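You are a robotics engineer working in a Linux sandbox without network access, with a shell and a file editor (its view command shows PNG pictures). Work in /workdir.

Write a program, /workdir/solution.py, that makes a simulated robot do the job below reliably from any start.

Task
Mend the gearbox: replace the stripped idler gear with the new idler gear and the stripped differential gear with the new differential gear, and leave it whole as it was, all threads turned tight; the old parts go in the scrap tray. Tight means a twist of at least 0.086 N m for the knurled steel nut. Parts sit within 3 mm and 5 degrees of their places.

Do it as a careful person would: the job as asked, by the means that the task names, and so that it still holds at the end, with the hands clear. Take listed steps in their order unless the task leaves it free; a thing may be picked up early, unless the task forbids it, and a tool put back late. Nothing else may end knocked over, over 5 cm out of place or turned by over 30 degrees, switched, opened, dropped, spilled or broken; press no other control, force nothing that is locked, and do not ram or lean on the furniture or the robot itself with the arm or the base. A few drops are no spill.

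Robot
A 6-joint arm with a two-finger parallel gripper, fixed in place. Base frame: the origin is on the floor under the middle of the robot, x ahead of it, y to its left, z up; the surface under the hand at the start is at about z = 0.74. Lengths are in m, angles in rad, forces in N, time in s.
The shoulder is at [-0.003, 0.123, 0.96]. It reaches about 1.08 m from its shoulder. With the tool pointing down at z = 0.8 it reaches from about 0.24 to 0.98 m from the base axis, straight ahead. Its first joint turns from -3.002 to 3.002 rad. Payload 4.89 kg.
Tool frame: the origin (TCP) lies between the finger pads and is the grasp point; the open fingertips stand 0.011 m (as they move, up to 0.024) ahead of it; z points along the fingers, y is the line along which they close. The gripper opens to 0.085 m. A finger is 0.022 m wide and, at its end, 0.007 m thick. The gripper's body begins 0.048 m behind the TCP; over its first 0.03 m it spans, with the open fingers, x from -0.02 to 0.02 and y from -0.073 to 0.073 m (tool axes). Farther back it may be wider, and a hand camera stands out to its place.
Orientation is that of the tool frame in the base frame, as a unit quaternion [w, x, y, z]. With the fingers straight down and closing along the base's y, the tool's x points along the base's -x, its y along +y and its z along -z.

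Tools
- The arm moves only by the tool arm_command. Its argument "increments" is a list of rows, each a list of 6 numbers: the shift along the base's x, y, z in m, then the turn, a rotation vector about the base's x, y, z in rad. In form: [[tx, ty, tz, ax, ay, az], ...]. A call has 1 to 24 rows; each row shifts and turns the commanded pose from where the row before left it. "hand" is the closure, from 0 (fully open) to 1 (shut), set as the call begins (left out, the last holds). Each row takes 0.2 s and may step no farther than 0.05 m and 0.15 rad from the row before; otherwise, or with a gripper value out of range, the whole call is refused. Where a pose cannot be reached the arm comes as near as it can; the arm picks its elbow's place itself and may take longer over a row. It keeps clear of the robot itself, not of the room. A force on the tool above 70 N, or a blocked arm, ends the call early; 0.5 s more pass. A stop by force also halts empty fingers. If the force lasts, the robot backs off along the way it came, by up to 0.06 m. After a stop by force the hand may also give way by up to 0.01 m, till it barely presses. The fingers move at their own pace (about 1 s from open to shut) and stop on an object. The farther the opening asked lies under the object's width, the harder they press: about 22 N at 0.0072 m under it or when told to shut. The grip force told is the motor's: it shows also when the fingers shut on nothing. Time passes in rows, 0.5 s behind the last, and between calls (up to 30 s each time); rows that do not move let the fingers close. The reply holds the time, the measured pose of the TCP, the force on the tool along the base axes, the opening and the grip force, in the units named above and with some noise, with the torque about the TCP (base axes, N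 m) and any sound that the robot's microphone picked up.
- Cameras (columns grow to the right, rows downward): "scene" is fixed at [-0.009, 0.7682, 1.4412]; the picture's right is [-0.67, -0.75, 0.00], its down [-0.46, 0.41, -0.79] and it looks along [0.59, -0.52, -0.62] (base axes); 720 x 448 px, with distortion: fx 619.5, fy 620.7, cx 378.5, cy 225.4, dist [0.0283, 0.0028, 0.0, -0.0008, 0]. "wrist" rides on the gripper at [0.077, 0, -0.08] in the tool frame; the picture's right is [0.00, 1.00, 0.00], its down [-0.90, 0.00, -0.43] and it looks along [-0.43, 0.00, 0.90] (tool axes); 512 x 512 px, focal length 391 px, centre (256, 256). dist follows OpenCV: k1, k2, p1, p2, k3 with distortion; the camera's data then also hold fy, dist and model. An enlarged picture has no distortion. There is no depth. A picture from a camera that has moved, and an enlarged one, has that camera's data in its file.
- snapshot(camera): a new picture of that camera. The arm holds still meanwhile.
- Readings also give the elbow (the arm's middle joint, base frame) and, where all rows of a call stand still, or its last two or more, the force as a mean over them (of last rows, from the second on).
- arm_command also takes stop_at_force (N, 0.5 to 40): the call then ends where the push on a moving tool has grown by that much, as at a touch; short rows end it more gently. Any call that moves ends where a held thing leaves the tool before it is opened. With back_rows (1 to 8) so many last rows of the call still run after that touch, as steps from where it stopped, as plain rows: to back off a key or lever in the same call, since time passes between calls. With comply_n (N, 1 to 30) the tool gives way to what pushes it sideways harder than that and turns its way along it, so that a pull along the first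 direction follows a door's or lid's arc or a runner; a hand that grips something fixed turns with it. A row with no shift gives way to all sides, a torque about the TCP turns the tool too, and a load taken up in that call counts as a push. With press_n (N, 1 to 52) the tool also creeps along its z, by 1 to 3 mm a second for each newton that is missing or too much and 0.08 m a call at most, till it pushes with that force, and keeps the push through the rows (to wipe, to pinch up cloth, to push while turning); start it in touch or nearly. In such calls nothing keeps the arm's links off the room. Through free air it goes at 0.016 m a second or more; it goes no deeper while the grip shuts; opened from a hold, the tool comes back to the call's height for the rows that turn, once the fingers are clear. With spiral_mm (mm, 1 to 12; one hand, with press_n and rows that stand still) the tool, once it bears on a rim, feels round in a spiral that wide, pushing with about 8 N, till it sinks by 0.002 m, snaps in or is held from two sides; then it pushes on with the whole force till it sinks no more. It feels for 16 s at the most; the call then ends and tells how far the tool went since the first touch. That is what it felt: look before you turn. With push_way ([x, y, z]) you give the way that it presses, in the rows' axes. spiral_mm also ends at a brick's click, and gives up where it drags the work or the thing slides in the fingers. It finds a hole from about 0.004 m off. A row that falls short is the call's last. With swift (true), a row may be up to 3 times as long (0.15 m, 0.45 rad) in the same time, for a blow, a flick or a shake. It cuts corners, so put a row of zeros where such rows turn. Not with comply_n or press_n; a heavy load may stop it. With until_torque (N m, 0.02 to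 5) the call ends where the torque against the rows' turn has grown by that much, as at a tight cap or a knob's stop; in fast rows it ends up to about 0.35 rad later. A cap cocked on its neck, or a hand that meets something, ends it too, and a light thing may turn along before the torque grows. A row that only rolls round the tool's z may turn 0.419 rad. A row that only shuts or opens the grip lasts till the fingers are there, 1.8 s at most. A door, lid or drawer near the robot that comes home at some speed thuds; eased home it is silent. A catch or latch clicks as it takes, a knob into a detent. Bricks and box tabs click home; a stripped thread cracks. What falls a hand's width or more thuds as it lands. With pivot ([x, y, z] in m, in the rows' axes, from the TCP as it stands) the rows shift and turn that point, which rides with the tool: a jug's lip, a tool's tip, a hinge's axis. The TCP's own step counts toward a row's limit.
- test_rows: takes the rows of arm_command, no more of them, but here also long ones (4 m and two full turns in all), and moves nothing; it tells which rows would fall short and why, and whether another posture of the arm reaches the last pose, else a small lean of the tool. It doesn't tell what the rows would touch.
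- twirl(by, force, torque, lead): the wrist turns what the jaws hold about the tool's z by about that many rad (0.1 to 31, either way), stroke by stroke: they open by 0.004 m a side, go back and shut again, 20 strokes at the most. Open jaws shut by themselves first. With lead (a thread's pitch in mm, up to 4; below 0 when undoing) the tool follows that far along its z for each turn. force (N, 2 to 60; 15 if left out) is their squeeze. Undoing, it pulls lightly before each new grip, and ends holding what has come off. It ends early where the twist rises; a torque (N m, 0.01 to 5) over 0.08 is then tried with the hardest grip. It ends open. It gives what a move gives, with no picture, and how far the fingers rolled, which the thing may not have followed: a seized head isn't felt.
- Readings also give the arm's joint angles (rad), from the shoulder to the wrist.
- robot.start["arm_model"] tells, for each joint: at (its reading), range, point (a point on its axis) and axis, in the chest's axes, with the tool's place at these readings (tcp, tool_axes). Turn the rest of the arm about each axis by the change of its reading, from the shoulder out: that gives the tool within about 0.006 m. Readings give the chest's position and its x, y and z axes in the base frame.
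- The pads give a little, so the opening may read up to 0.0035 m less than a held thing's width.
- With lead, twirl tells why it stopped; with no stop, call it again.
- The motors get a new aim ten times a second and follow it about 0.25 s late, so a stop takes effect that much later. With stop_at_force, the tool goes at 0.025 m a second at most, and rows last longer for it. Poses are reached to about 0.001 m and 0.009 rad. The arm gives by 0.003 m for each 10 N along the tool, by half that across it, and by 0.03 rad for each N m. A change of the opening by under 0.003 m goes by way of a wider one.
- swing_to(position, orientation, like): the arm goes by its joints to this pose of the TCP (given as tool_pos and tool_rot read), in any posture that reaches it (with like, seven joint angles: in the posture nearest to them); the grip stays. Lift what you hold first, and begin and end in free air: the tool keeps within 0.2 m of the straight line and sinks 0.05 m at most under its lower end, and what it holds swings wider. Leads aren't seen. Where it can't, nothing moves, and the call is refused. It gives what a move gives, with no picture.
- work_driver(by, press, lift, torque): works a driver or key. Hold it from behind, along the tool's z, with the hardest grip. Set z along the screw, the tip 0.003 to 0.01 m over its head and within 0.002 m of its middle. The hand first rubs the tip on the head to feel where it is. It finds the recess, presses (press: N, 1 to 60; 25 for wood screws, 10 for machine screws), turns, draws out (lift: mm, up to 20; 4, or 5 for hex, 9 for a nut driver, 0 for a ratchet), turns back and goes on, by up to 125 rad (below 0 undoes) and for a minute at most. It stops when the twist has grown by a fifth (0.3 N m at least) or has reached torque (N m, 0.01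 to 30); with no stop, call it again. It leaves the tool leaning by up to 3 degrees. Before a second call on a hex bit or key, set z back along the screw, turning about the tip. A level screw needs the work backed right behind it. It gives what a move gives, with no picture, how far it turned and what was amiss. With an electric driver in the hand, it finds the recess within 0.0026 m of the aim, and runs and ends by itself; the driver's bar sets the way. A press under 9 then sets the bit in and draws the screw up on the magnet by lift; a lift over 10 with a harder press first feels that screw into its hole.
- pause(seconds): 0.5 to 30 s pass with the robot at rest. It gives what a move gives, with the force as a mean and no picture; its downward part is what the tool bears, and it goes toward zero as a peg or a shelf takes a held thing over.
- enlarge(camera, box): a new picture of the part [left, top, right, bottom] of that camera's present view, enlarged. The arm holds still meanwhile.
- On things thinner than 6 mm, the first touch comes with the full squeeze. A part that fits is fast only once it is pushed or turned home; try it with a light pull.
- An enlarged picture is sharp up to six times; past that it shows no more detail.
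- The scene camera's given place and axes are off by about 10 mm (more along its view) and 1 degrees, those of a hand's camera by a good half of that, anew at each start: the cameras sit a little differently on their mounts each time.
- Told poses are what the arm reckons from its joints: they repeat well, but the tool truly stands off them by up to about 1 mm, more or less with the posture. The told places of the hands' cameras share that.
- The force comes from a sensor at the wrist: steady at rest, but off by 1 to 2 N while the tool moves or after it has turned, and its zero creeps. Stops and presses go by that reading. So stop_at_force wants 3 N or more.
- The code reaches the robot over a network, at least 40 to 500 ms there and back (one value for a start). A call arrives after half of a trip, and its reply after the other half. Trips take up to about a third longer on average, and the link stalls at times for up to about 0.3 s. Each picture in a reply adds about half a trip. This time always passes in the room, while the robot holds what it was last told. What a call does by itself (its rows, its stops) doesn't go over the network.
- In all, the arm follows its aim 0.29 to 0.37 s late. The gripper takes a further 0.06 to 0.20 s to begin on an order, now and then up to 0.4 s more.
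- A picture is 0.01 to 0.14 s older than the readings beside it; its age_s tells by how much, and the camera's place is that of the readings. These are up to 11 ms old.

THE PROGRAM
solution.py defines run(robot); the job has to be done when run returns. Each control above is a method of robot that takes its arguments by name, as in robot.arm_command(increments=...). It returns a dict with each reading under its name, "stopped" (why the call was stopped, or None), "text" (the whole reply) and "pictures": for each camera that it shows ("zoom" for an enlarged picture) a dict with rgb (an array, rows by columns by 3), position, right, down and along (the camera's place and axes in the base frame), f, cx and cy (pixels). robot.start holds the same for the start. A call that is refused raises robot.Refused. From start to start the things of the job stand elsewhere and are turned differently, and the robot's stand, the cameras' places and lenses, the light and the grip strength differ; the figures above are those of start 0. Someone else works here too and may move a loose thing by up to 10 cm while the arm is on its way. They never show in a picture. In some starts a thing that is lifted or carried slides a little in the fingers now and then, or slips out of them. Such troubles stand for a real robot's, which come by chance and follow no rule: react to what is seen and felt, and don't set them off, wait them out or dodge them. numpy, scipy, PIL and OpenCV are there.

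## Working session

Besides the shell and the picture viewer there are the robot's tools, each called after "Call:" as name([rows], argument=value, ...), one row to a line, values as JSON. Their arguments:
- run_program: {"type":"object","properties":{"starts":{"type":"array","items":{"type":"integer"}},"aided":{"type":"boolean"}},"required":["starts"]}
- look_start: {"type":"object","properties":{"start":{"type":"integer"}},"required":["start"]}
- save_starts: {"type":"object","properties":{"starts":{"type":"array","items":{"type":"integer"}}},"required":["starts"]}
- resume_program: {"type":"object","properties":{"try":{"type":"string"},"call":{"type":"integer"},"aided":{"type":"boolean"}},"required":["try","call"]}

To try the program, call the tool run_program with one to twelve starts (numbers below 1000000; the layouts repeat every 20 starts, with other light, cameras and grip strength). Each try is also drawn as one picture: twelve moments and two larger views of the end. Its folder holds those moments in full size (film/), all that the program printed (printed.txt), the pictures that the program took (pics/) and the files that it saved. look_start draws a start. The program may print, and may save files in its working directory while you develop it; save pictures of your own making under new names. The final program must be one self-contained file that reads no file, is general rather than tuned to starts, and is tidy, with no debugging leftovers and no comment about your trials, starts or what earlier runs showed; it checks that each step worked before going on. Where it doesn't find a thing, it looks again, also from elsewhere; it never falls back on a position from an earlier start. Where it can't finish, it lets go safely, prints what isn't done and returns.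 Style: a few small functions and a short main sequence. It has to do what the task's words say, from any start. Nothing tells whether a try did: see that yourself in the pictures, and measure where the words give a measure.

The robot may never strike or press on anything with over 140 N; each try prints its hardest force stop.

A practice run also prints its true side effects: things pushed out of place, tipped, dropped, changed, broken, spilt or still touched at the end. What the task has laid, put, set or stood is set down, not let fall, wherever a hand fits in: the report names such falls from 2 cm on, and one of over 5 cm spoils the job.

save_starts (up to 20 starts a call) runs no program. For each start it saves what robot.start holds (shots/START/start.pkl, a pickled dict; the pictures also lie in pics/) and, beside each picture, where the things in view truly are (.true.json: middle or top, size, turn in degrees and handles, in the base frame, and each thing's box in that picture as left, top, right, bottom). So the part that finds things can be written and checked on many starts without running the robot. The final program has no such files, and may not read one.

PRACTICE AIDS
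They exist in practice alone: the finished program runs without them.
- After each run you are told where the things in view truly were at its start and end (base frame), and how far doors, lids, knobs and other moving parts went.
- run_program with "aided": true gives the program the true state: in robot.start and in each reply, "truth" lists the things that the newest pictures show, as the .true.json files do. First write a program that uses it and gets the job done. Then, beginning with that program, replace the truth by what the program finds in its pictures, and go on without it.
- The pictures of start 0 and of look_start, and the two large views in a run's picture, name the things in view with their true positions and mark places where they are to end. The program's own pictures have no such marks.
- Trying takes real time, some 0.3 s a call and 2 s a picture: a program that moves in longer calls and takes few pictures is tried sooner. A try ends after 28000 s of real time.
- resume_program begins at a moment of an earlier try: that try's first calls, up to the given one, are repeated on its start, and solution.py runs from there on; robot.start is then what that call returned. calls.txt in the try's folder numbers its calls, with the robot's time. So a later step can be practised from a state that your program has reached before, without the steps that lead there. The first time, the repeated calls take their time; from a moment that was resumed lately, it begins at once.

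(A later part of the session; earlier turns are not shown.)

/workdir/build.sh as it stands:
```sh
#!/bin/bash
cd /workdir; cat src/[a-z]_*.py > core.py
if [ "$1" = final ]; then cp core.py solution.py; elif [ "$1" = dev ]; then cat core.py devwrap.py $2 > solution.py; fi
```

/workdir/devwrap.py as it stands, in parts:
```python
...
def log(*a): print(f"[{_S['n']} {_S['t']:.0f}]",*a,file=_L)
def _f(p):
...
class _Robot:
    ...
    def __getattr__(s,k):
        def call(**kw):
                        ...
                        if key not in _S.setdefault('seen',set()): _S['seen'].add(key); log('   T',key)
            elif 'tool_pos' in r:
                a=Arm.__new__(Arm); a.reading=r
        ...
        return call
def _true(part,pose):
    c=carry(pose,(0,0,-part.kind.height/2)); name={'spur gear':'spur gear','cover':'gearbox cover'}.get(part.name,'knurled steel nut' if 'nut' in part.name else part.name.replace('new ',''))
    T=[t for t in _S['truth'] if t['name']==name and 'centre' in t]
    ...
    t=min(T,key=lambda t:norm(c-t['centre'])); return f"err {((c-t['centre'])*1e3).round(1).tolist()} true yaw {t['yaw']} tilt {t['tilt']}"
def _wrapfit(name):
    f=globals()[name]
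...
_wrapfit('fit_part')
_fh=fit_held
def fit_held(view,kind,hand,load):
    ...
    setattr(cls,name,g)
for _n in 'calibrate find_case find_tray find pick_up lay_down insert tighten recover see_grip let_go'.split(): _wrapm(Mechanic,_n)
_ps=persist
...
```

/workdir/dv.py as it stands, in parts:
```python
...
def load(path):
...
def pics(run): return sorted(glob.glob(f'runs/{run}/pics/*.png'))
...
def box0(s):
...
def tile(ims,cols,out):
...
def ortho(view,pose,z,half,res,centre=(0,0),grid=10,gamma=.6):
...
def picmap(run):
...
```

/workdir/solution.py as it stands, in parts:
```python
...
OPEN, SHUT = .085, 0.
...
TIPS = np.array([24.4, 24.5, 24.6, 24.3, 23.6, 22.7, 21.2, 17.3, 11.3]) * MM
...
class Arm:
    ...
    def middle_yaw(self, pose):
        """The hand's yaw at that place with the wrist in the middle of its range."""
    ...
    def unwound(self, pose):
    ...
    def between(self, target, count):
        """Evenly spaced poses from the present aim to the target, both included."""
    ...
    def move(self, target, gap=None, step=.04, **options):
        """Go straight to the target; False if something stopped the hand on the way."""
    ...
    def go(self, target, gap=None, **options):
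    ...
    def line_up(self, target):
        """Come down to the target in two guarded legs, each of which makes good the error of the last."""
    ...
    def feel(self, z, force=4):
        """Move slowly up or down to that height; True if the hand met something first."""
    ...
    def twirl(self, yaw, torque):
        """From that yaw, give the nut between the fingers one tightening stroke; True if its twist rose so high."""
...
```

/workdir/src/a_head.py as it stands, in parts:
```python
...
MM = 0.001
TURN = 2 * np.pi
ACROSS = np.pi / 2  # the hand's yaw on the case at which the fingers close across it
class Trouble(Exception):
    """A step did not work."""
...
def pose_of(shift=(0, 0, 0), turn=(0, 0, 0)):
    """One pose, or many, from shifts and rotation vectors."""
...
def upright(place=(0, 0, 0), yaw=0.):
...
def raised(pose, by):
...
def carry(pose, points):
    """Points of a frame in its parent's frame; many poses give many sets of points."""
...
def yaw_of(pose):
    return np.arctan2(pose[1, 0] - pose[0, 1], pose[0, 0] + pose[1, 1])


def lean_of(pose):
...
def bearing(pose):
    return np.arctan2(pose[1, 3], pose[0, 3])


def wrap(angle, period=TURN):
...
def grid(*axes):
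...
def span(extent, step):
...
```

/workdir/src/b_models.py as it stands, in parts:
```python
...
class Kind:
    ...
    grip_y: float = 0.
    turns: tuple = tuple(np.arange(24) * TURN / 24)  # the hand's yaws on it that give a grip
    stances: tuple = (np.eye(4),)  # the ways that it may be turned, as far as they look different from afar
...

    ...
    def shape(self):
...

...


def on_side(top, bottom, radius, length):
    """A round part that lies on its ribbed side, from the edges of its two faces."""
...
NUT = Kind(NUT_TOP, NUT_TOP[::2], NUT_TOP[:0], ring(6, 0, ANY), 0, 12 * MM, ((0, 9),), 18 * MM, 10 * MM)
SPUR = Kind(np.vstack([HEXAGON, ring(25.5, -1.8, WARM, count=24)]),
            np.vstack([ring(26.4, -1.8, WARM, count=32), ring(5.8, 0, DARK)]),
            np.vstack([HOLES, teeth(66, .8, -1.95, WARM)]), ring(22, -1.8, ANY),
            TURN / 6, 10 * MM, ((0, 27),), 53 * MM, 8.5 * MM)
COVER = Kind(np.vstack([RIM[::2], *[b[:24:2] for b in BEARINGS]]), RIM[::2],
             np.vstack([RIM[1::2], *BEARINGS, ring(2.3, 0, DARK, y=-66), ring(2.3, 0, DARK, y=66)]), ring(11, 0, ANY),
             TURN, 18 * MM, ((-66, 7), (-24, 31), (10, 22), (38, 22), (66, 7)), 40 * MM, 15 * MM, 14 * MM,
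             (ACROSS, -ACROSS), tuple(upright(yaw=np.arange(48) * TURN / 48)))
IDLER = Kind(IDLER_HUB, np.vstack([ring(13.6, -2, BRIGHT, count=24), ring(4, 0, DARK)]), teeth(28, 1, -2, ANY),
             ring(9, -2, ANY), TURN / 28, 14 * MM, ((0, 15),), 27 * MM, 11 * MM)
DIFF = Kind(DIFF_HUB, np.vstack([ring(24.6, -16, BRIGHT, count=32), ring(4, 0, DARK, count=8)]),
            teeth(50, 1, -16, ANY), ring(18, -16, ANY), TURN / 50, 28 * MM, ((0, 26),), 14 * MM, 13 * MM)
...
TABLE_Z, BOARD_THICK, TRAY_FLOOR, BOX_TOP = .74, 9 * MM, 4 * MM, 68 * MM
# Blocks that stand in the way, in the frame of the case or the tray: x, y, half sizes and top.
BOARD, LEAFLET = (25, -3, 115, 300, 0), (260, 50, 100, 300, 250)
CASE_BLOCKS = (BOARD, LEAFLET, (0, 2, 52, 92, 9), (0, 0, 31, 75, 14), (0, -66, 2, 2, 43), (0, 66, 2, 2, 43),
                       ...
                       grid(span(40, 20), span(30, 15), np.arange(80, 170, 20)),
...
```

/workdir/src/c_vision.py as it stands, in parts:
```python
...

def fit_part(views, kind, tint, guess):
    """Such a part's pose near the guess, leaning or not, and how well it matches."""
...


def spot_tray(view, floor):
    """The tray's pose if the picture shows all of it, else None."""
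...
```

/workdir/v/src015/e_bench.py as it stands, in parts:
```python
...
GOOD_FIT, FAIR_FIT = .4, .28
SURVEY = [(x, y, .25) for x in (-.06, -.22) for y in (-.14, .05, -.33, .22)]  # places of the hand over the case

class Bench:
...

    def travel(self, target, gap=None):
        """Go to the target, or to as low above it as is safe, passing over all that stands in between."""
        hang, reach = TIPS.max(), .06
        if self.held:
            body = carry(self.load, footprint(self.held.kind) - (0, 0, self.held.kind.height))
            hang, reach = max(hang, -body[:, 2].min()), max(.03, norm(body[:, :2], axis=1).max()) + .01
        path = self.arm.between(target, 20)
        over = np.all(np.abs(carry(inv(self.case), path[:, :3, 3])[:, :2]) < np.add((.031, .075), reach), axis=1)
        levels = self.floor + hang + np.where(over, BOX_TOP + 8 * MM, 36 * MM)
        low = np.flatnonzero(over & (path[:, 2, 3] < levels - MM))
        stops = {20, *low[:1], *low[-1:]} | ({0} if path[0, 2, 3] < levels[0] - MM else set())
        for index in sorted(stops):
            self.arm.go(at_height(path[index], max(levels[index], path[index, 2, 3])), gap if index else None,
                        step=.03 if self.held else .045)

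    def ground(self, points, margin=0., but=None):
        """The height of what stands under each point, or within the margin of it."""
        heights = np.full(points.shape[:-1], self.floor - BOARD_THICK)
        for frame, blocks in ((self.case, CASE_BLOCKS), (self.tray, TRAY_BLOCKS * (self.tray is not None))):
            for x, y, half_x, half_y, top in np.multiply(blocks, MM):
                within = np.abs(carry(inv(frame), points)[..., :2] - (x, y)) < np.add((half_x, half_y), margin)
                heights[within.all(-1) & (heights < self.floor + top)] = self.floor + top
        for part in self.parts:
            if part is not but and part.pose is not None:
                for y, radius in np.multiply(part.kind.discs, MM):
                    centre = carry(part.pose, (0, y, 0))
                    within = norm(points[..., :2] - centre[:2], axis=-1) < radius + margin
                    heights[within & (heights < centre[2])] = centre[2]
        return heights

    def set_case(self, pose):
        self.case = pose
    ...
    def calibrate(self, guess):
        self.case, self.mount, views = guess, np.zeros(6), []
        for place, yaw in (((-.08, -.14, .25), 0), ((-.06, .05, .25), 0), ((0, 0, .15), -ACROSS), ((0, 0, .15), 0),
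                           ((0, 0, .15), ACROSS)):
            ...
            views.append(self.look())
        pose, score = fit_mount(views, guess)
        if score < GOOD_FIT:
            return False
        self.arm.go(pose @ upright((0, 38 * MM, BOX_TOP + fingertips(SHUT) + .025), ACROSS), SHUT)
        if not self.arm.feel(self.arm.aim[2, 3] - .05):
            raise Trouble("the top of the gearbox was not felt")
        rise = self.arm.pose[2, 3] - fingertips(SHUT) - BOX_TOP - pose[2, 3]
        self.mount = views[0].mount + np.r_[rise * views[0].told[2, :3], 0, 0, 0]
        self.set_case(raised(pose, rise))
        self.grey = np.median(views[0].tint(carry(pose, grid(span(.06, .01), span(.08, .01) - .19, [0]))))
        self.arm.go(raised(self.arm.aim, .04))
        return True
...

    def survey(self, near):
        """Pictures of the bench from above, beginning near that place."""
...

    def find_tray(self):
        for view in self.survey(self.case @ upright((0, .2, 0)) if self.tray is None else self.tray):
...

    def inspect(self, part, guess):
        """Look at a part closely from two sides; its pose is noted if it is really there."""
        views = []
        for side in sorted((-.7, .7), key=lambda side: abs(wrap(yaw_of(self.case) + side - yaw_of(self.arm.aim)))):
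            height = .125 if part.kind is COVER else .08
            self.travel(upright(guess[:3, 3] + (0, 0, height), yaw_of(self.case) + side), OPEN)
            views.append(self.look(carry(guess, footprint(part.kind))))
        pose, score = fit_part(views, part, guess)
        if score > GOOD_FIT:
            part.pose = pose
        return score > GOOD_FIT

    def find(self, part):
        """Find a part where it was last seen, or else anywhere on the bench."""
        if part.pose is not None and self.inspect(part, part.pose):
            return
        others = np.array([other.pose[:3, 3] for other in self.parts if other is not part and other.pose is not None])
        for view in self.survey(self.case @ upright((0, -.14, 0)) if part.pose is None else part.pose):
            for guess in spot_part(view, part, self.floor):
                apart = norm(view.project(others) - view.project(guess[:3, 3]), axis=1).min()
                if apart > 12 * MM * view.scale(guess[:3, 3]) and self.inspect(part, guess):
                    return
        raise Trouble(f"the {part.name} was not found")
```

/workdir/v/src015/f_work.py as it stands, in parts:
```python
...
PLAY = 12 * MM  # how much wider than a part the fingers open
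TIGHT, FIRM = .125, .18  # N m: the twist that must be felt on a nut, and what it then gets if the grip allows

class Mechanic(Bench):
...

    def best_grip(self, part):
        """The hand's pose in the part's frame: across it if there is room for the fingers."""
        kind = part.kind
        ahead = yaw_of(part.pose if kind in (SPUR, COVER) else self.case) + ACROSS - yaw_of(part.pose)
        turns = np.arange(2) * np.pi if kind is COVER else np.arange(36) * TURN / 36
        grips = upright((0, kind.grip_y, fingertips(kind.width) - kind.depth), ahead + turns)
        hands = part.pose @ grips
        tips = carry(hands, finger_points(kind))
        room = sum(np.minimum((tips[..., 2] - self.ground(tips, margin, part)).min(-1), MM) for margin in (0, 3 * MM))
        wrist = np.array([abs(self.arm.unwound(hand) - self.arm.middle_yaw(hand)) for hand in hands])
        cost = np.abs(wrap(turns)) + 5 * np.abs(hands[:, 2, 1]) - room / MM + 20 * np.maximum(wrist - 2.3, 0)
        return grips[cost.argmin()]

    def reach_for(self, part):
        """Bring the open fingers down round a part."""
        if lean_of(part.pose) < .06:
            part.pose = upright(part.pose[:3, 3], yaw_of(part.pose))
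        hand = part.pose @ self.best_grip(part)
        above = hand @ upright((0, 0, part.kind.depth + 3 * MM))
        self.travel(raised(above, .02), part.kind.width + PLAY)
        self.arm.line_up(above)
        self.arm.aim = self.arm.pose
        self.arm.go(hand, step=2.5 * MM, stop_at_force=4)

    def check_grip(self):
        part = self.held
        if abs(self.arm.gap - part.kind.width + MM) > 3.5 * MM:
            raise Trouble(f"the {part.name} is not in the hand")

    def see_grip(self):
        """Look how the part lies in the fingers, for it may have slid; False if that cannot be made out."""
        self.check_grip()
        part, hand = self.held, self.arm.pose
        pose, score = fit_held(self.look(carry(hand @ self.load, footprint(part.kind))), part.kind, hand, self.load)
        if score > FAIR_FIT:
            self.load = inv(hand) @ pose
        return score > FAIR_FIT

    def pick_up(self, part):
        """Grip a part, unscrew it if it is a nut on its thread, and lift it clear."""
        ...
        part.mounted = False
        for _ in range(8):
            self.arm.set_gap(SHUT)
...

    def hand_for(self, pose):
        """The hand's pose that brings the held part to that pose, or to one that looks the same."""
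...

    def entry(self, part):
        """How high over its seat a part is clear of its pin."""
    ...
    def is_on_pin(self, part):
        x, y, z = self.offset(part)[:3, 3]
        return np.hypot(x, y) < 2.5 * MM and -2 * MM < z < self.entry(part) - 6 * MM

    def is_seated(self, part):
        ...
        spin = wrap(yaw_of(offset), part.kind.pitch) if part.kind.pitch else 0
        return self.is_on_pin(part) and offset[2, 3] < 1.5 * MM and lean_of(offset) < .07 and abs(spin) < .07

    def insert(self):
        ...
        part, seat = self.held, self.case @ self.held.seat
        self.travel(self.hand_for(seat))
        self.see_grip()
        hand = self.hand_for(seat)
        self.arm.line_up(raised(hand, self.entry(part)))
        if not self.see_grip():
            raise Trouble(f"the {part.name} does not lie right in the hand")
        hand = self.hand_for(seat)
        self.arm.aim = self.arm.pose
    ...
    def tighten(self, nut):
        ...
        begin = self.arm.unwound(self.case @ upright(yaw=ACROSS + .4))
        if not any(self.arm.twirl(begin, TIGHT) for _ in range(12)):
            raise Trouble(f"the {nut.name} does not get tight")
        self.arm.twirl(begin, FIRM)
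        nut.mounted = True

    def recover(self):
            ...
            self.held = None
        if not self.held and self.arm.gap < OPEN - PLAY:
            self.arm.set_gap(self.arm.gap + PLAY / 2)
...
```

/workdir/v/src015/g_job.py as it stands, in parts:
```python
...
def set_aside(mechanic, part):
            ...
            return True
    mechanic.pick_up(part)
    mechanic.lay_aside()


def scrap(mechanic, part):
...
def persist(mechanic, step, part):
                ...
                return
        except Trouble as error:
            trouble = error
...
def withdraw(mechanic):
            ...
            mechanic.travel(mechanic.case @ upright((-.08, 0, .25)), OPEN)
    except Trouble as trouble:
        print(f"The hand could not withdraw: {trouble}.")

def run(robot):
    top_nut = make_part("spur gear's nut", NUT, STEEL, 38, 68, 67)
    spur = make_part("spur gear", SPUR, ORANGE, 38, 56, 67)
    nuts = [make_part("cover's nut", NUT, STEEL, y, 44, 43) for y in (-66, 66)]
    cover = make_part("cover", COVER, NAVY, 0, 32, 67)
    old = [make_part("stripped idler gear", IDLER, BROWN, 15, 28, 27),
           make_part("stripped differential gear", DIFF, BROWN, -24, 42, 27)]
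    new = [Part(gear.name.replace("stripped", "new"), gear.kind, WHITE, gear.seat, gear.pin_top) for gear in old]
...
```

```bash
cd /workdir && python3 - <<'E'
def sub(path, old, new, count=1):
    s=open(path).read(); assert old in s, (path, old[:60]); open(path,'w').write(s.replace(old,new,count))
def swap(path, a, b, new):
    s=open(path).read(); i=s.index(a); j=s.index(b,i) if b else len(s); open(path,'w').write(s[:i]+new+s[j:])
P='src/a_head.py'
sub(P,"np.arctan2(pose[1, 0] - pose[0, 1], pose[0, 0] + pose[1, 1])","np.arctan2(pose[..., 1, 0] - pose[..., 0, 1], pose[..., 0, 0] + pose[..., 1, 1])")
sub(P,"np.arctan2(pose[1, 3], pose[0, 3])","np.arctan2(pose[..., 1, 3], pose[..., 0, 3])")
P='src/c_vision.py'
swap(P,'def fit_part','def spot_tray','''def fit_standing(views, kind, start):
    near = span(12 * MM, 1.2 * MM)
    pose = search(views, kind.core, start, 1.2 * MM, near, near, span(12 * MM, 2 * MM))
    pose, _ = refine(views, kind.core, pose, (.003, .003, .003, .01, .01, .1), (1.5, 1, .6))
    for leans in ((0,), span(.6, .05)):
        start = search(views, kind.shape[::2], pose, .5 * MM, rx=leans, ry=leans, rz=kind.spins)
        start = search(views, kind.shape, start, .5 * MM, rz=span(min(kind.pitch / 2, .55), .01))
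        yield refine(views, kind.shape, start, (.002, .002, .002, .1, .1, .1 * bool(kind.pitch)))


def fit_lying(views, kind, start):
    wide, near = span(12 * MM, 2 * MM), span(2 * MM, .5 * MM)
    pose = search(views, kind.core, stood(carry(start, grid(wide, wide, wide[::2])), kind), MM)
    for turn in (0, np.pi):
        start = search(views, kind.shape, pose, .4 * MM, near, near, near[::2], rz=turn + span(.12, .06))
        yield refine(views, kind.shape, start, (.002, .002, .002, 0, .05, .1))


def fit_part(views, kind, tint, guess):
    """Such a part's pose near the guess, leaning or not, and how well it matches."""
    fits = (fit_lying if kind.axis[0] else fit_standing)(views, kind, upright(guess[:3, 3], yaw_of(guess)))
    pose, score = max(fits, key=lambda fit: fit[1])
    shade = np.median([view.tint(carry(pose, kind.face[:, :3])) for view in views])
    return pose, score * (tint[0] < shade < tint[1])


''')
sub('src/b_models.py',"np.arange(24) * TURN / 24)  # the hand's","np.arange(36) * TURN / 36)  # the hand's")
P='src/e_bench.py'
sub(P,"SURVEY = [(x, y, .25) for x in (-.06, -.22) for y in (-.14, .05, -.33, .22)]  # places of the hand over the case",
      "SURVEY = [(x, y, 0) for x in (-.06, -.22) for y in (-.14, .05, -.33, .22)]  # in the case's frame")
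swap(P,'    def travel','    def ground','''    def travel(self, target, gap=None):
        """Go to the target, or to as low above it as is safe, passing over all that stands in between."""
        points = np.vstack([HAND, grid(span(11 * MM, 11 * MM), span(.05, .025), [-TIPS.max()])])
        if self.held:
            points = np.vstack([points, carry(self.load, footprint(self.held.kind) - (0, 0, self.held.kind.height))])
        path = self.arm.between(self.arm.aim, target, 20)
        points = carry(inv(self.case) @ path, points)
        tall = np.all(np.abs(points[..., :2]) < (.046, .09), -1)
        tall |= any(part.fallen or part.kind is not part.proper for part in self.parts if part is not self.held)
        lifts = np.maximum((np.where(tall, BOX_TOP + 8 * MM, 36 * MM) - points[..., 2]).max(-1), 0)
        stops = [0]
        while stops[-1] < 20:
            ahead = np.arange(1, 21 - stops[-1])
            stops.append(stops[-1] + ahead[((lifts[stops[-1] + ahead] - lifts[stops[-1]] - MM) / ahead).argmax()])
        for index in stops[lifts[0] < MM:]:
            self.arm.go(raised(path[index], lifts[index]), gap if index else None, step=.03 if self.held else .045)

    def hover(self, spot, height):
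        """Bring the open hand so high over a spot, leaning toward the case if need be; False if it is out of reach."""
        toward = np.cross((0, 0, 1), self.case[:3, 3] - spot[:3, 3])
        for lean in (0, .2, .4, .6):
            hand = pose_of(spot[:3, 3], lean * toward / (norm(toward) + MM)) @ upright((0, 0, height), yaw_of(spot))
            if self.arm.reaches(hand):
                self.travel(hand, OPEN)
                return True
        return False

''')
swap(P,'        for place, yaw in (((-.08','        pose, score = fit_mount','''        for x, y, height, yaw in ((-.08, -.14, .25, 0), (-.06, .05, .25, 0), (0, 0, .15, -ACROSS), (0, 0, .15, 0),
                                  (0, 0, .15, ACROSS)):
            self.hover(guess @ upright((x, y, 0), yaw), height)
            views.append(self.look())
''')
swap(P,'    def survey','    def find_tray','''    def survey(self, near, closely=False):
        """Pictures of the bench from above, beginning near that place."""
        if closely and self.hover(upright((*near[:2, 3], self.floor), yaw_of(self.case)), .16):
            yield self.look()
        spots = self.case @ upright(SURVEY)
        for spot in spots[np.argsort(norm(spots[:, :2, 3] - near[:2, 3], axis=1))]:
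            if self.hover(spot, .25):
                yield self.look()

''')
swap(P,'    def inspect',None,'''    def inspect(self, part, guess):
        """Look at a part closely from two sides; its pose is noted if it is really there."""
        views = []
        for side in sorted((-.7, .7), key=lambda side: abs(wrap(yaw_of(self.case) + side - yaw_of(self.arm.aim)))):
            if not self.hover(upright(guess[:3, 3], yaw_of(self.case) + side), .125 if part.kind is COVER else .08):
                return False
            views.append(self.look(carry(guess, footprint(part.kind, 8 * MM * part.fallen))))
        fits = {kind: fit_part(views, kind, part.tint, raised(guess, kind.height - part.kind.height))
                for kind in part.kinds}
        kind, (pose, score) = max(fits.items(), key=lambda fit: fit[1][1])
        twins = [other.pose[:3, 3] for other in self.others(part) if other.proper is part.proper]
        if score < GOOD_FIT or any(norm(twin - pose[:3, 3]) < 8 * MM for twin in twins):
            return False
        if lean_of(pose) < (.17 if part.proper is NUT else .06):
            pose = upright(pose[:3, 3], yaw_of(pose))
        part.kind, part.pose, part.fallen = kind, pose, False
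        return True

    def others(self, part):
        return [other for other in self.parts if other is not part and other.pose is not None]

    def guesses(self, view, part, taken):
        """Where a picture seems to show the part, apart from the places that are taken; the likeliest first."""
        found = []
        for kind in part.kinds:
            for level in self.floor + np.arange(4 if part.fallen else 1) * .02:
                points = floor_in_view(view, level + kind.height, 4 * MM if kind is COVER else 2 * MM)
                ground = self.ground(points, 12 * MM, part)
                points = points[(ground > level - 15 * MM) & (ground < self.floor + .1)]
                apart = norm(view.project(points)[:, None] - view.project(taken), axis=2).min(1)
                poses, scores = spot_part(view, kind, part.tint, points[apart > 12 * MM * view.scale(taken[0])])
                found.append((raised(poses, part.kind.height - kind.height), scores))
        return peaks(*map(np.concatenate, zip(*found)), .25, .018, 6)

    def find(self, part):
        """Find a part where it was last seen, or else anywhere on the bench."""
        if part.pose is not None and self.inspect(part, part.pose):
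            return
        taken = np.array([other.pose[:3, 3] for other in self.others(part)])
        for view in self.survey(self.case @ upright((0, -.14, 0)) if part.pose is None else part.pose, part.fallen):
            if any(self.inspect(part, guess) for guess in self.guesses(view, part, taken)):
                return
        part.fallen = True
        raise Trouble(f"the {part.name} was not found")


''')
sub(P,'''        for part in self.parts:
            if part is not but and part.pose is not None:
                for y, radius in np.multiply(part.kind.discs, MM):
                    centre = carry(part.pose, (0, y, 0))
                    within = norm(points[..., :2] - centre[:2], axis=-1) < radius + margin
                    heights[within & (heights < centre[2])] = centre[2]
''','''        for part in self.others(but):
            for y, radius in np.multiply(part.kind.discs, MM):
                centre = carry(part.pose, (0, y, 0))
                within = norm(points[..., :2] - centre[:2], axis=-1) < radius + margin
                heights[within & (heights < centre[2])] = centre[2]
''')
sub(P,'''    def set_case''','''    def headroom(self, points, margin, but):
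        """For each set of points, how high it is above all that stands under it."""
        return (points[..., 2] - self.ground(points, margin, but)).min(-1)

    def set_case''')
P='src/f_work.py'
sub(P,'TIGHT, FIRM','TIPPING = 1.2  # how far the hand leans to tip a part over\nTIGHT, FIRM')
swap(P,'    def best_grip','    def pick_up','''    def best_grip(self, part):
        """The hand's pose on a part: upright and across the case, as far as room and reach allow."""
        kind = part.kind
        turns, slants = grid(kind.turns, np.unique([kind.slant, *span(.5, .25)])).T
        hands = part.pose @ grip_poses(kind, turns, slants)
        points = carry(hands, np.vstack([finger_points(kind), HAND[HAND[:, 2] < .11]]))
        room = sum(np.minimum(self.headroom(points, margin, part), MM) for margin in (0, 3 * MM))
        wrist = np.abs(self.arm.unwound(hands) - self.arm.middle_yaw(hands))
        cost = (np.abs(wrap(yaw_of(hands) - yaw_of(self.case) - ACROSS)) + 5 * np.abs(hands[:, 2, 1]) - room / MM
                + 20 * np.maximum(wrist - 2.3, 0) + 12 * np.abs(slants - kind.slant) + 4 * kind.axis[0] * np.cos(turns))
        for hand in hands[cost.argsort()]:
            if self.arm.reaches(raised(hand, .08), hand):
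                return hand
        raise Trouble(f"the {part.name} is out of reach")

    def reach_for(self, part):
        """Bring the open fingers down round a part."""
        hand = self.best_grip(part)
        above = hand @ upright((0, 0, part.kind.depth + 3 * MM))
        self.travel(raised(above, .02), part.kind.width + PLAY)
        self.arm.line_up(above)
        self.arm.aim = self.arm.pose
        self.arm.go(hand, step=2.5 * MM, stop_at_force=4)

    def check_grip(self):
        part = self.held
        if abs(self.arm.gap - part.kind.width + MM) > 3.5 * MM:
            raise Trouble(f"the {part.name} is not in the hand")

    def see_grip(self):
        """Look just where the part lies in the fingers, and that it has not slid."""
        self.check_grip()
        part, hand = self.held, self.arm.pose
        pose, score = fit_held(self.look(carry(hand @ self.load, footprint(part.kind))), part.kind, hand, self.load)
        if score < FAIR_FIT:
            raise Trouble(f"the {part.name} does not lie right in the hand")
        self.load = inv(hand) @ pose

''')
swap(P,'    def hand_for','    def entry','''    def lose_track(self, part):
        """Note that a part has left the hand, and may have fallen any way."""
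        middle = carry(self.arm.pose @ self.load, [(0, 0, -part.kind.height / 2)])
        place = (*middle[0, :2], self.ground(middle, but=part)[0] + part.kind.height)
        part.pose, part.fallen, self.held = upright(place, yaw_of(self.arm.pose @ self.load)), True, None

    def free_place(self, frame, floor, wish):
        """The hand's pose that lays the held part on a floor of that frame, near the wish, with room round it."""
        part, level = self.held, frame[2, 3] + floor
        places = grid(span(.08, .01), span(.28, .01), [floor + part.kind.height])
        yaw = yaw_of(self.case) - yaw_of(frame) + ACROSS + yaw_of(self.load)
        poses = frame @ upright(places[np.argsort(norm(places[:, :2] - wish, axis=1))], yaw)
        for spare in (12 * MM, 4 * MM):
            around = np.vstack([footprint(part.kind, spare), carry(inv(self.load), finger_points(part.kind, spare))])
            for pose in poses:
                if (self.ground(carry(pose, around), but=part).max() < level + MM
                        and self.ground(carry(pose, footprint(part.kind)), but=part).min() > level - MM
                        and self.arm.reaches(raised(pose @ inv(self.load), .1))):
                    return pose @ inv(self.load)
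        raise Trouble(f"there is no room for the {part.name}")

    def lay_down(self, hand):
        self.travel(hand)
        self.arm.move(raised(hand, 10 * MM), step=5 * MM, stop_at_force=6)
        self.check_grip()
        if not self.arm.feel(hand[2, 3] - 12 * MM, 3.5):
            raise Trouble(f"the {self.held.name} met no floor")
        self.check_grip()
        self.let_go()

    def lay_aside(self):
        wish = (-.05, .2) if self.held.kind is COVER else (0, -.14)
        self.lay_down(self.free_place(self.case, 0, wish))

    def tipping_place(self):
        """A pose low over the board, leaning sideways so that the arm stays high, with room for the whole hand."""
        part = self.held
        places = grid(span(.06, .02), span(.26, .02), [0])
        for place in carry(self.case, places[np.argsort(norm(places[:, :2] - (-.05, -.12), axis=1))]):
            for side in (-ACROSS, ACROSS):
                hand = upright(place, bearing(upright(place)) + side) @ pose_of(turn=(0, TIPPING, 0))
                hand = raised(hand, self.floor - carry(hand, finger_points(part.kind))[:, 2].min())
                middle = carry(hand @ self.load, (0, 0, -part.kind.height / 2))
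                around = self.ground(middle + footprint(part.kind, 20 * MM), but=part)
                if (np.abs(around - self.floor).max() < MM and self.headroom(carry(hand, HAND), 15 * MM, part) > 3 * MM
                        and self.arm.reaches(upright(place + (0, 0, .11), yaw_of(hand)), raised(hand, .09), hand)):
                    return hand
        raise Trouble(f"there is no room to turn the {part.name} over")

    def tip_over(self):
        """Lay the held part down with the hand leaning far over, which brings it a face nearer to upright."""
        part, hand = self.held, self.tipping_place()
        above = upright(hand[:3, 3] + (0, 0, .09), yaw_of(hand))
        self.travel(above)
        self.arm.go(raised(hand, .09))
        self.lay_down(hand)
        self.lose_track(part)
        self.arm.go(raised(hand, .09))
        self.arm.go(above)

    def hand_for(self, pose):
        """The hand's pose that brings the held part to that pose, or to one that looks the same."""
        miss = wrap(yaw_of(self.case) + ACROSS - yaw_of(pose @ inv(self.load)))
        pitch = self.held.kind.pitch
        return pose @ upright(yaw=miss - wrap(miss, pitch) if pitch else miss) @ inv(self.load)

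''')
sub(P,'''        x, y, z = self.offset(part)[:3, 3]
        return np.hypot(x, y) < 2.5 * MM and -2 * MM < z < self.entry(part) - 6 * MM''','''        x, y, z = self.offset(part)[:3, 3]
        return not part.kind.axis[0] and np.hypot(x, y) < 2.5 * MM and -2 * MM < z < self.entry(part) - 6 * MM''')
sub(P,'''        return self.is_on_pin(part) and offset[2, 3] < 1.5 * MM and lean_of(offset) < .07 and abs(spin) < .07''',
'''        return (part.kind is part.proper and self.is_on_pin(part) and offset[2, 3] < 1.5 * MM
                and lean_of(offset) < .07 and abs(spin) < .07)''')
sub(P,'''        self.travel(self.hand_for(seat))
        self.see_grip()
        hand = self.hand_for(seat)
        self.arm.line_up(raised(hand, self.entry(part)))
        if not self.see_grip():
            raise Trouble(f"the {part.name} does not lie right in the hand")
''','''        self.travel(self.hand_for(seat))
        self.arm.line_up(raised(self.hand_for(seat), self.entry(part)))
        self.see_grip()
''')
sub(P,'''        if not any(self.arm.twirl(begin, TIGHT) for _ in range(12)):
            raise''','''        if not any(self.arm.twirl(begin, TIGHT) for _ in range(12)):
            nut.fallen = True
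            self.pick_up(nut)
            raise''')
swap(P,'        part = self.held\n        if part and self.arm.gap','        if not self.held and','''        if self.held and self.arm.gap < self.held.kind.width - 4.5 * MM:
            self.lose_track(self.held)
''')
P='src/g_job.py'
sub(P,'''    else:
        mechanic.pick_up(part)
        mechanic.insert()
''','''        return False
    mechanic.pick_up(part)
    if part.kind is part.proper and lean_of(mechanic.load) < .1:
        mechanic.insert()
    elif part.kind is not part.proper and mechanic.load[0, :3] @ part.kind.axis < .1:
        mechanic.tip_over()
    else:
        mechanic.lay_aside()
''')
sub(P,'for _ in range(8):','for _ in range(14):')
sub(P,'        except Trouble as error:','        except (Trouble, mechanic.robot.Refused) as error:')
sub(P,'    except Trouble as trouble:\n        print(f"The hand','    except (Trouble, mechanic.robot.Refused) as trouble:\n        print(f"The hand')
# dev wrapper
P='devwrap.py'
swap(P,'def _wrapfit','_fh=fit_held','''_fp=fit_part
def kname(kind):
    for n in('NUT','SPUR','COVER','IDLER','DIFF'):
        k=globals()[n]
        if kind is k: return n
        if kind in k.upsets: return f'{n}.upsets[{k.upsets.index(kind)}]'
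    return 'other'
def fit_part(views,kind,tint,guess):
    t=_time.process_time(); pose,score=_fp(views,kind,tint,guess); pics=_S['pics'][-len(views):]; part=_S['part']
    log(' FIT',kname(kind),part.name,pics,f'{score:.2f}',_f(pose),'moved',_f(inv(guess)@pose),_true(part,pose,kind),f'{_time.process_time()-t:.1f}s')
    _S['rec'].append((kname(kind),part.name,pics,views[0].mount,guess,pose,score,_S['truth'],views[0].grey)); _pk.dump(_S['rec'],open('rec.pkl','wb'))
    return pose,score
_in=Bench.inspect
def _inspect(s,part,guess): _S['part']=part; return _in(s,part,guess)
Bench.inspect=_inspect
''')
sub(P,"def _true(part,pose):\n    c=carry(pose,(0,0,-part.kind.height/2))","def _true(part,pose,kind=None):\n    c=carry(pose,(0,0,-(kind or part.kind).height/2))")
sub(P,"recover see_grip let_go'","recover see_grip let_go tip_over'")
sub(P,"            elif 'tool_pos' in r:","            elif k=='test_rows':\n                if 'fall short' in r['text']: log('  ? ',r['text'][:130])\n            elif 'tool_pos' in r:")
E
cat > x1.py <<'E'

def _where(m,part):
    """dev: the true centre of a part, from a fresh picture"""
    m.hover(upright((*part.pose[:2,3],m.floor),yaw_of(m.case)),.16); m.look()
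    name={'spur gear':'spur gear','cover':'gearbox cover'}.get(part.name,'knurled steel nut' if 'nut' in part.name else part.name.replace('new ',''))
    t=min([t for t in _S['truth'] if t['name']==name and 'centre' in t],key=lambda t:norm(np.subtract(t['centre'],part.pose[:3,3])))
    log('WHERE',part.name,t['centre'],t['yaw'],t['tilt']); return t
def _shoot(m,part,t,tag):
    pose=upright(t['centre']); pics=[]
    for side in(-.7,.7):
        m.hover(upright(np.add(t['centre'],(0,0,.008)),yaw_of(m.case)+side),.08); m.look(carry(pose,footprint(part.proper,.008))); pics.append(_S['pics'][-1])
    log('SHOT',tag,pics,t['centre'],t['yaw'],t['tilt'],m.mount.tolist(),m.grey)
def _turn(m,part,slant):
    """dev: tip a part from whichever way it lies"""
    t=_where(m,part); k=part.proper; r=k.discs[0][1]
    if 60<t['tilt']<120:
        part.kind=replace(on_side(k.shape,k.shape,r,12),width=2*r*MM-(3*MM if r>10 else 0)); part.pose=upright((*t['centre'][:2],m.floor+2*r*MM),_S['yaw'])
    else:
        part.kind=replace(k,slant=slant,axis=(0,0,-1)) if k is not DIFF else replace(k,slant=slant,axis=(0,0,-1),width=.05,depth=.0265)
        part.pose=upright((*t['centre'][:2],t['centre'][2]+k.height/2))
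    part.fallen=False
    m.pick_up(part); m.tip_over(); _S['yaw']=yaw_of(m.arm.aim)
    t=_where(m,part); part.pose=upright(t['centre']); _shoot(m,part,t,part.name); return t
def _run(robot):
    top_nut = make_part("spur gear's nut", NUT, STEEL, 38, 68, 67)
    spur = make_part("spur gear", SPUR, ORANGE, 38, 56, 67)
    nuts = [make_part("cover's nut", NUT, STEEL, y, 44, 43) for y in (-66, 66)]
    cover = make_part("cover", COVER, NAVY, 0, 32, 67)
    old = [make_part("stripped idler gear", IDLER, BROWN, 15, 28, 27), make_part("stripped differential gear", DIFF, BROWN, -24, 42, 27)]
    new = [Part(gear.name.replace("stripped", "new"), gear.kind, WHITE, gear.seat, gear.pin_top) for gear in old]
    m = Mechanic(robot, [top_nut, spur, *nuts, cover] + old + new)
    m.find_gearbox(); m.find_tray()
    for g in new: persist(m,locate,g)
    def attempt(part,slant,n):
        try:
            for i in range(n):
                t=_turn(m,part,slant)
                if t['tilt']>120 and part.proper is not NUT or t['tilt']<20: break
        except Trouble as e:
            log('FAILED',e); m.recover()
    attempt(new[0],-.45,2)
    attempt(new[1],-.75,2)
    persist(m,set_aside,top_nut); attempt(top_nut,-.3,4)
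    persist(m,set_aside,spur); attempt(spur,-.65,2)
E
./build.sh dev x1.py && python3 -c "
import solution as s, numpy as np
print(s.grip_poses(s.NUT,np.array([0.,0]),np.array([0,-.3])).round(4)); print(len(s.HAND), len(s.NUT.upsets[1].shape), len(s.NUT.upsets[1].core))"
```

```text
[[[ 1.      0.      0.      0.    ]
  [ 0.      1.      0.      0.    ]
  [ 0.      0.      1.      0.0146]
  [ 0.      0.      0.      1.    ]]

 [[ 0.9553  0.     -0.2955 -0.0065]
  [ 0.      1.      0.      0.    ]
  [ 0.2955  0.      0.9553  0.0167]
  [ 0.      0.      0.      1.    ]]]
464 240 36
```

```bash
cd /workdir && python3 - <<'E'
from dv import *
import re
ims=[]
for run in ('015_start5','015_start9','015_start11','015_start16','015_start18','015_start13'):
    s=int(run.split('start')[1]); M=picmap(run); txt=open(f'runs/{run}/log.txt').read()
    mount=np.array(re.search(r'CAL \[(.*?)\]',txt)[1].split(),float)
    n=int(re.search(r'\[(\d+) \d+\]  TRAY',txt)[1])
    v=View(load(M[n]),mount)
    ims.append(ortho(v,box0(s),-9,(130,200),.9,centre=(150,60),grid=50))
tile(ims,3,'v/a.jpg')
E
```

```text
(no output)
```

View /workdir/v/a.jpg

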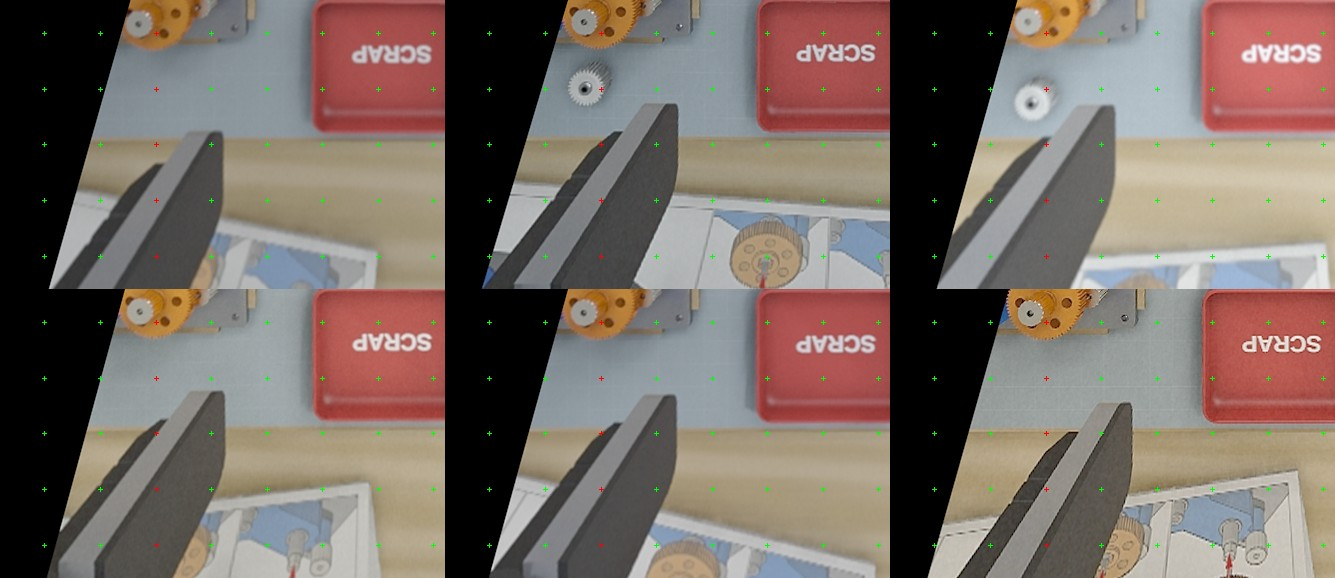

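```bash
cd /workdir && sed -i 's/(260, 50, 100, 300, 250)/(290, 50, 100, 300, 250)/' src/b_models.py && ./build.sh dev x1.py
```

```text
(no output)
```

Call:
run_program(starts=[11,10,12,5], aided=true)

```text
start 11: the program ran to its end; ended at 7 s after 6 calls; force stops 0; side effects: none; picture: runs/017_start11/film.png
truly, at the start (base frame, m): idler gear middle [0.221, -0.741, 0.756], turned -23.0 degrees; differential gear middle [-0.05, -0.594, 0.763], turned -176.0 degrees; gearbox cover middle [0.219, -0.644, 0.772], turned 180.0 degrees; spur gear middle [0.257, -0.644, 0.8], turned -180.0 degrees; knurled steel nut middle [0.285, -0.644, 0.787], turned 180.0 degrees; knurled steel nut middle [0.153, -0.644, 0.787], turned 180.0 degrees; knurled steel nut middle [0.257, -0.644, 0.811], turned 180.0 degrees; stripped differential gear middle [0.195, -0.644, 0.777], turned -180.0 degrees; scrap top [0.431, -0.704, 0.753], turned -180.0 degrees
truly, at the end (base frame, m): idler gear middle [0.221, -0.741, 0.756], turned -23.0 degrees; differential gear middle [-0.05, -0.594, 0.763], turned -176.0 degrees; gearbox cover middle [0.219, -0.644, 0.772], turned 180.0 degrees; spur gear middle [0.257, -0.644, 0.8], turned -180.0 degrees; knurled steel nut middle [0.285, -0.644, 0.787], turned 180.0 degrees; knurled steel nut middle [0.153, -0.644, 0.787], turned 180.0 degrees; knurled steel nut middle [0.257, -0.644, 0.811], turned 180.0 degrees; stripped differential gear middle [0.195, -0.644, 0.777], turned -180.0 degrees; scrap top [0.431, -0.704, 0.753], turned -180.0 degrees; gearbox case middle [0.221, -0.644, 0.782], turned 180.0 degrees; gearbox board middle [0.216, -0.669, 0.747], turned -180.0 degrees; scrap tray middle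 [0.431, -0.704, 0.76], turned -180.0 degrees
in spot_gearbox(self.look())):
           ~~~~~~~~~~~~~~^^^^^^
  File "solution.py", line 1203, in g
    try: r=f(s,*a,**k)
           ~^^^^^^^^^^
  File "solution.py", line 708, in calibrate
    self.hover(guess @ upright((x, y, 0), yaw), height)
    ~~~~~~~~~~^^^^^^^^^^^^^^^^^^^^^^^^^^^^^^^^^^^^^^^^^
  File "solution.py", line 663, in hover
    self.travel(hand, OPEN)
    ~~~~~~~~~~~^^^^^^^^^^^^
  File "solution.py", line 654, in travel
    for index in stops[lifts[0] < MM:]:
                 ~~~~~^^^^^^^^^^^^^^^^
TypeError: slice indices must be integers or None or have an __index__ method

start 10: the program ran to its end; ended at 6 s after 5 calls; force stops 0; side effects: none; picture: runs/017_start10/film.png
truly, at the start (base frame, m): idler gear middle [0.382, 0.628, 0.756], turned -165.0 degrees; differential gear middle [0.281, 0.485, 0.76], turned 48.0 degrees; gearbox cover middle [0.23, 0.681, 0.772], turned -45.0 degrees; spur gear middle [0.203, 0.708, 0.8], turned -45.0 degrees; knurled steel nut middle [0.183, 0.728, 0.787], turned -45.0 degrees; knurled steel nut middle [0.276, 0.634, 0.787], turned -45.0 degrees; knurled steel nut middle [0.203, 0.708, 0.811], turned -45.0 degrees; stripped differential gear middle [0.247, 0.664, 0.777], turned -45.0 degrees; scrap top [0.122, 0.873, 0.753], turned -45.0 degrees
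truly, at the end (base frame, m): idler gear middle [0.382, 0.628, 0.756], turned -165.0 degrees; differential gear middle [0.281, 0.485, 0.76], turned 48.0 degrees; gearbox cover middle [0.23, 0.681, 0.772], turned -45.0 degrees; spur gear middle [0.203, 0.708, 0.8], turned -45.0 degrees; knurled steel nut middle [0.183, 0.728, 0.787], turned -45.0 degrees; knurled steel nut middle [0.276, 0.634, 0.787], turned -45.0 degrees; knurled steel nut middle [0.203, 0.708, 0.811], turned -45.0 degrees; stripped differential gear middle [0.247, 0.664, 0.777], turned -45.0 degrees; scrap top [0.122, 0.873, 0.753], turned -45.0 degrees; gearbox case middle [0.228, 0.682, 0.782], turned -45.0 degrees; gearbox board middle [0.25, 0.696, 0.747], turned -45.0 degrees; scrap tray middle [0.122, 0.873, 0.76], turned -45.0 degrees
in spot_gearbox(self.look())):
           ~~~~~~~~~~~~~~^^^^^^
  File "solution.py", line 1203, in g
    try: r=f(s,*a,**k)
           ~^^^^^^^^^^
  File "solution.py", line 708, in calibrate
    self.hover(guess @ upright((x, y, 0), yaw), height)
    ~~~~~~~~~~^^^^^^^^^^^^^^^^^^^^^^^^^^^^^^^^^^^^^^^^^
  File "solution.py", line 663, in hover
    self.travel(hand, OPEN)
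    ~~~~~~~~~~~^^^^^^^^^^^^
  File "solution.py", line 654, in travel
    for index in stops[lifts[0] < MM:]:
                 ~~~~~^^^^^^^^^^^^^^^^
TypeError: slice indices must be integers or None or have an __index__ method

start 12: the program ran to its end; ended at 4 s after 5 calls; force stops 0; side effects: none; picture: runs/017_start12/film.png
truly, at the start (base frame, m): idler gear middle [0.665, -0.151, 0.756], turned -23.0 degrees; differential gear middle [0.713, -0.026, 0.763], turned 136.0 degrees; gearbox cover middle [0.644, 0.119, 0.772], turned -90.0 degrees; spur gear middle [0.644, 0.157, 0.8], turned -90.0 degrees; knurled steel nut middle [0.644, 0.185, 0.787], turned -90.0 degrees; knurled steel nut middle [0.644, 0.053, 0.787], turned -90.0 degrees; knurled steel nut middle [0.644, 0.157, 0.811], turned -90.0 degrees; stripped differential gear middle [0.644, 0.095, 0.777], turned -90.0 degrees; scrap top [0.704, 0.331, 0.753], turned -90.0 degrees; gearbox case middle [0.644, 0.121, 0.782], turned -90.0 degrees; gearbox board middle [0.669, 0.116, 0.747], turned -90.0 degrees
truly, at the end (base frame, m): idler gear middle [0.665, -0.151, 0.756], turned -23.0 degrees; differential gear middle [0.713, -0.026, 0.763], turned 136.0 degrees; gearbox cover middle [0.644, 0.119, 0.772], turned -90.0 degrees; spur gear middle [0.644, 0.157, 0.8], turned -90.0 degrees; knurled steel nut middle [0.644, 0.185, 0.787], turned -90.0 degrees; knurled steel nut middle [0.644, 0.053, 0.787], turned -90.0 degrees; knurled steel nut middle [0.644, 0.157, 0.811], turned -90.0 degrees; stripped differential gear middle [0.644, 0.095, 0.777], turned -90.0 degrees; scrap top [0.704, 0.331, 0.753], turned -90.0 degrees; gearbox case middle [0.644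, 0.121, 0.782], turned -90.0 degrees; gearbox board middle [0.669, 0.116, 0.747], turned -90.0 degrees; scrap tray middle [0.704, 0.331, 0.76], turned -90.0 degrees
in spot_gearbox(self.look())):
           ~~~~~~~~~~~~~~^^^^^^
  File "solution.py", line 1203, in g
    try: r=f(s,*a,**k)
           ~^^^^^^^^^^
  File "solution.py", line 708, in calibrate
    self.hover(guess @ upright((x, y, 0), yaw), height)
    ~~~~~~~~~~^^^^^^^^^^^^^^^^^^^^^^^^^^^^^^^^^^^^^^^^^
  File "solution.py", line 663, in hover
    self.travel(hand, OPEN)
    ~~~~~~~~~~~^^^^^^^^^^^^
  File "solution.py", line 654, in travel
    for index in stops[lifts[0] < MM:]:
                 ~~~~~^^^^^^^^^^^^^^^^
TypeError: slice indices must be integers or None or have an __index__ method

start 5: the program ran to its end; ended at 6 s after 6 calls; force stops 0; side effects: none; picture: runs/017_start5/film.png
truly, at the start (base frame, m): idler gear middle [0.467, -0.543, 0.747], turned 70.0 degrees; differential gear middle [0.445, -0.418, 0.763], turned -78.0 degrees; gearbox cover middle [0.681, -0.301, 0.772], turned -135.0 degrees; spur gear middle [0.708, -0.274, 0.8], turned -135.0 degrees; knurled steel nut middle [0.728, -0.254, 0.787], turned -135.0 degrees; knurled steel nut middle [0.634, -0.347, 0.787], turned -135.0 degrees; knurled steel nut middle [0.708, -0.274, 0.811], turned -135.0 degrees; stripped differential gear middle [0.664, -0.318, 0.777], turned -135.0 degrees; scrap top [0.873, -0.193, 0.753], turned -135.0 degrees
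truly, at the end (base frame, m): idler gear middle [0.467, -0.543, 0.747], turned 70.0 degrees; differential gear middle [0.445, -0.418, 0.763], turned -78.0 degrees; gearbox cover middle [0.681, -0.301, 0.772], turned -135.0 degrees; spur gear middle [0.708, -0.274, 0.8], turned -135.0 degrees; knurled steel nut middle [0.728, -0.254, 0.787], turned -135.0 degrees; knurled steel nut middle [0.634, -0.347, 0.787], turned -135.0 degrees; knurled steel nut middle [0.708, -0.274, 0.811], turned -135.0 degrees; stripped differential gear middle [0.664, -0.318, 0.777], turned -135.0 degrees; scrap top [0.873, -0.193, 0.753], turned -135.0 degrees; gearbox case middle [0.682, -0.299, 0.782], turned -135.0 degrees; gearbox board middle [0.696, -0.32, 0.747], turned -135.0 degrees; scrap tray middle [0.873, -0.193, 0.76], turned -135.0 degrees; gearbox leaflet middle [0.871, -0.527, 0.873], turned -146.0 degrees
in spot_gearbox(self.look())):
           ~~~~~~~~~~~~~~^^^^^^
  File "solution.py", line 1203, in g
    try: r=f(s,*a,**k)
           ~^^^^^^^^^^
  File "solution.py", line 708, in calibrate
    self.hover(guess @ upright((x, y, 0), yaw), height)
    ~~~~~~~~~~^^^^^^^^^^^^^^^^^^^^^^^^^^^^^^^^^^^^^^^^^
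  File "solution.py", line 663, in hover
    self.travel(hand, OPEN)
    ~~~~~~~~~~~^^^^^^^^^^^^
  File "solution.py", line 654, in travel
    for index in stops[lifts[0] < MM:]:
                 ~~~~~^^^^^^^^^^^^^^^^
TypeError: slice indices must be integers or None or have an __index__ method
```

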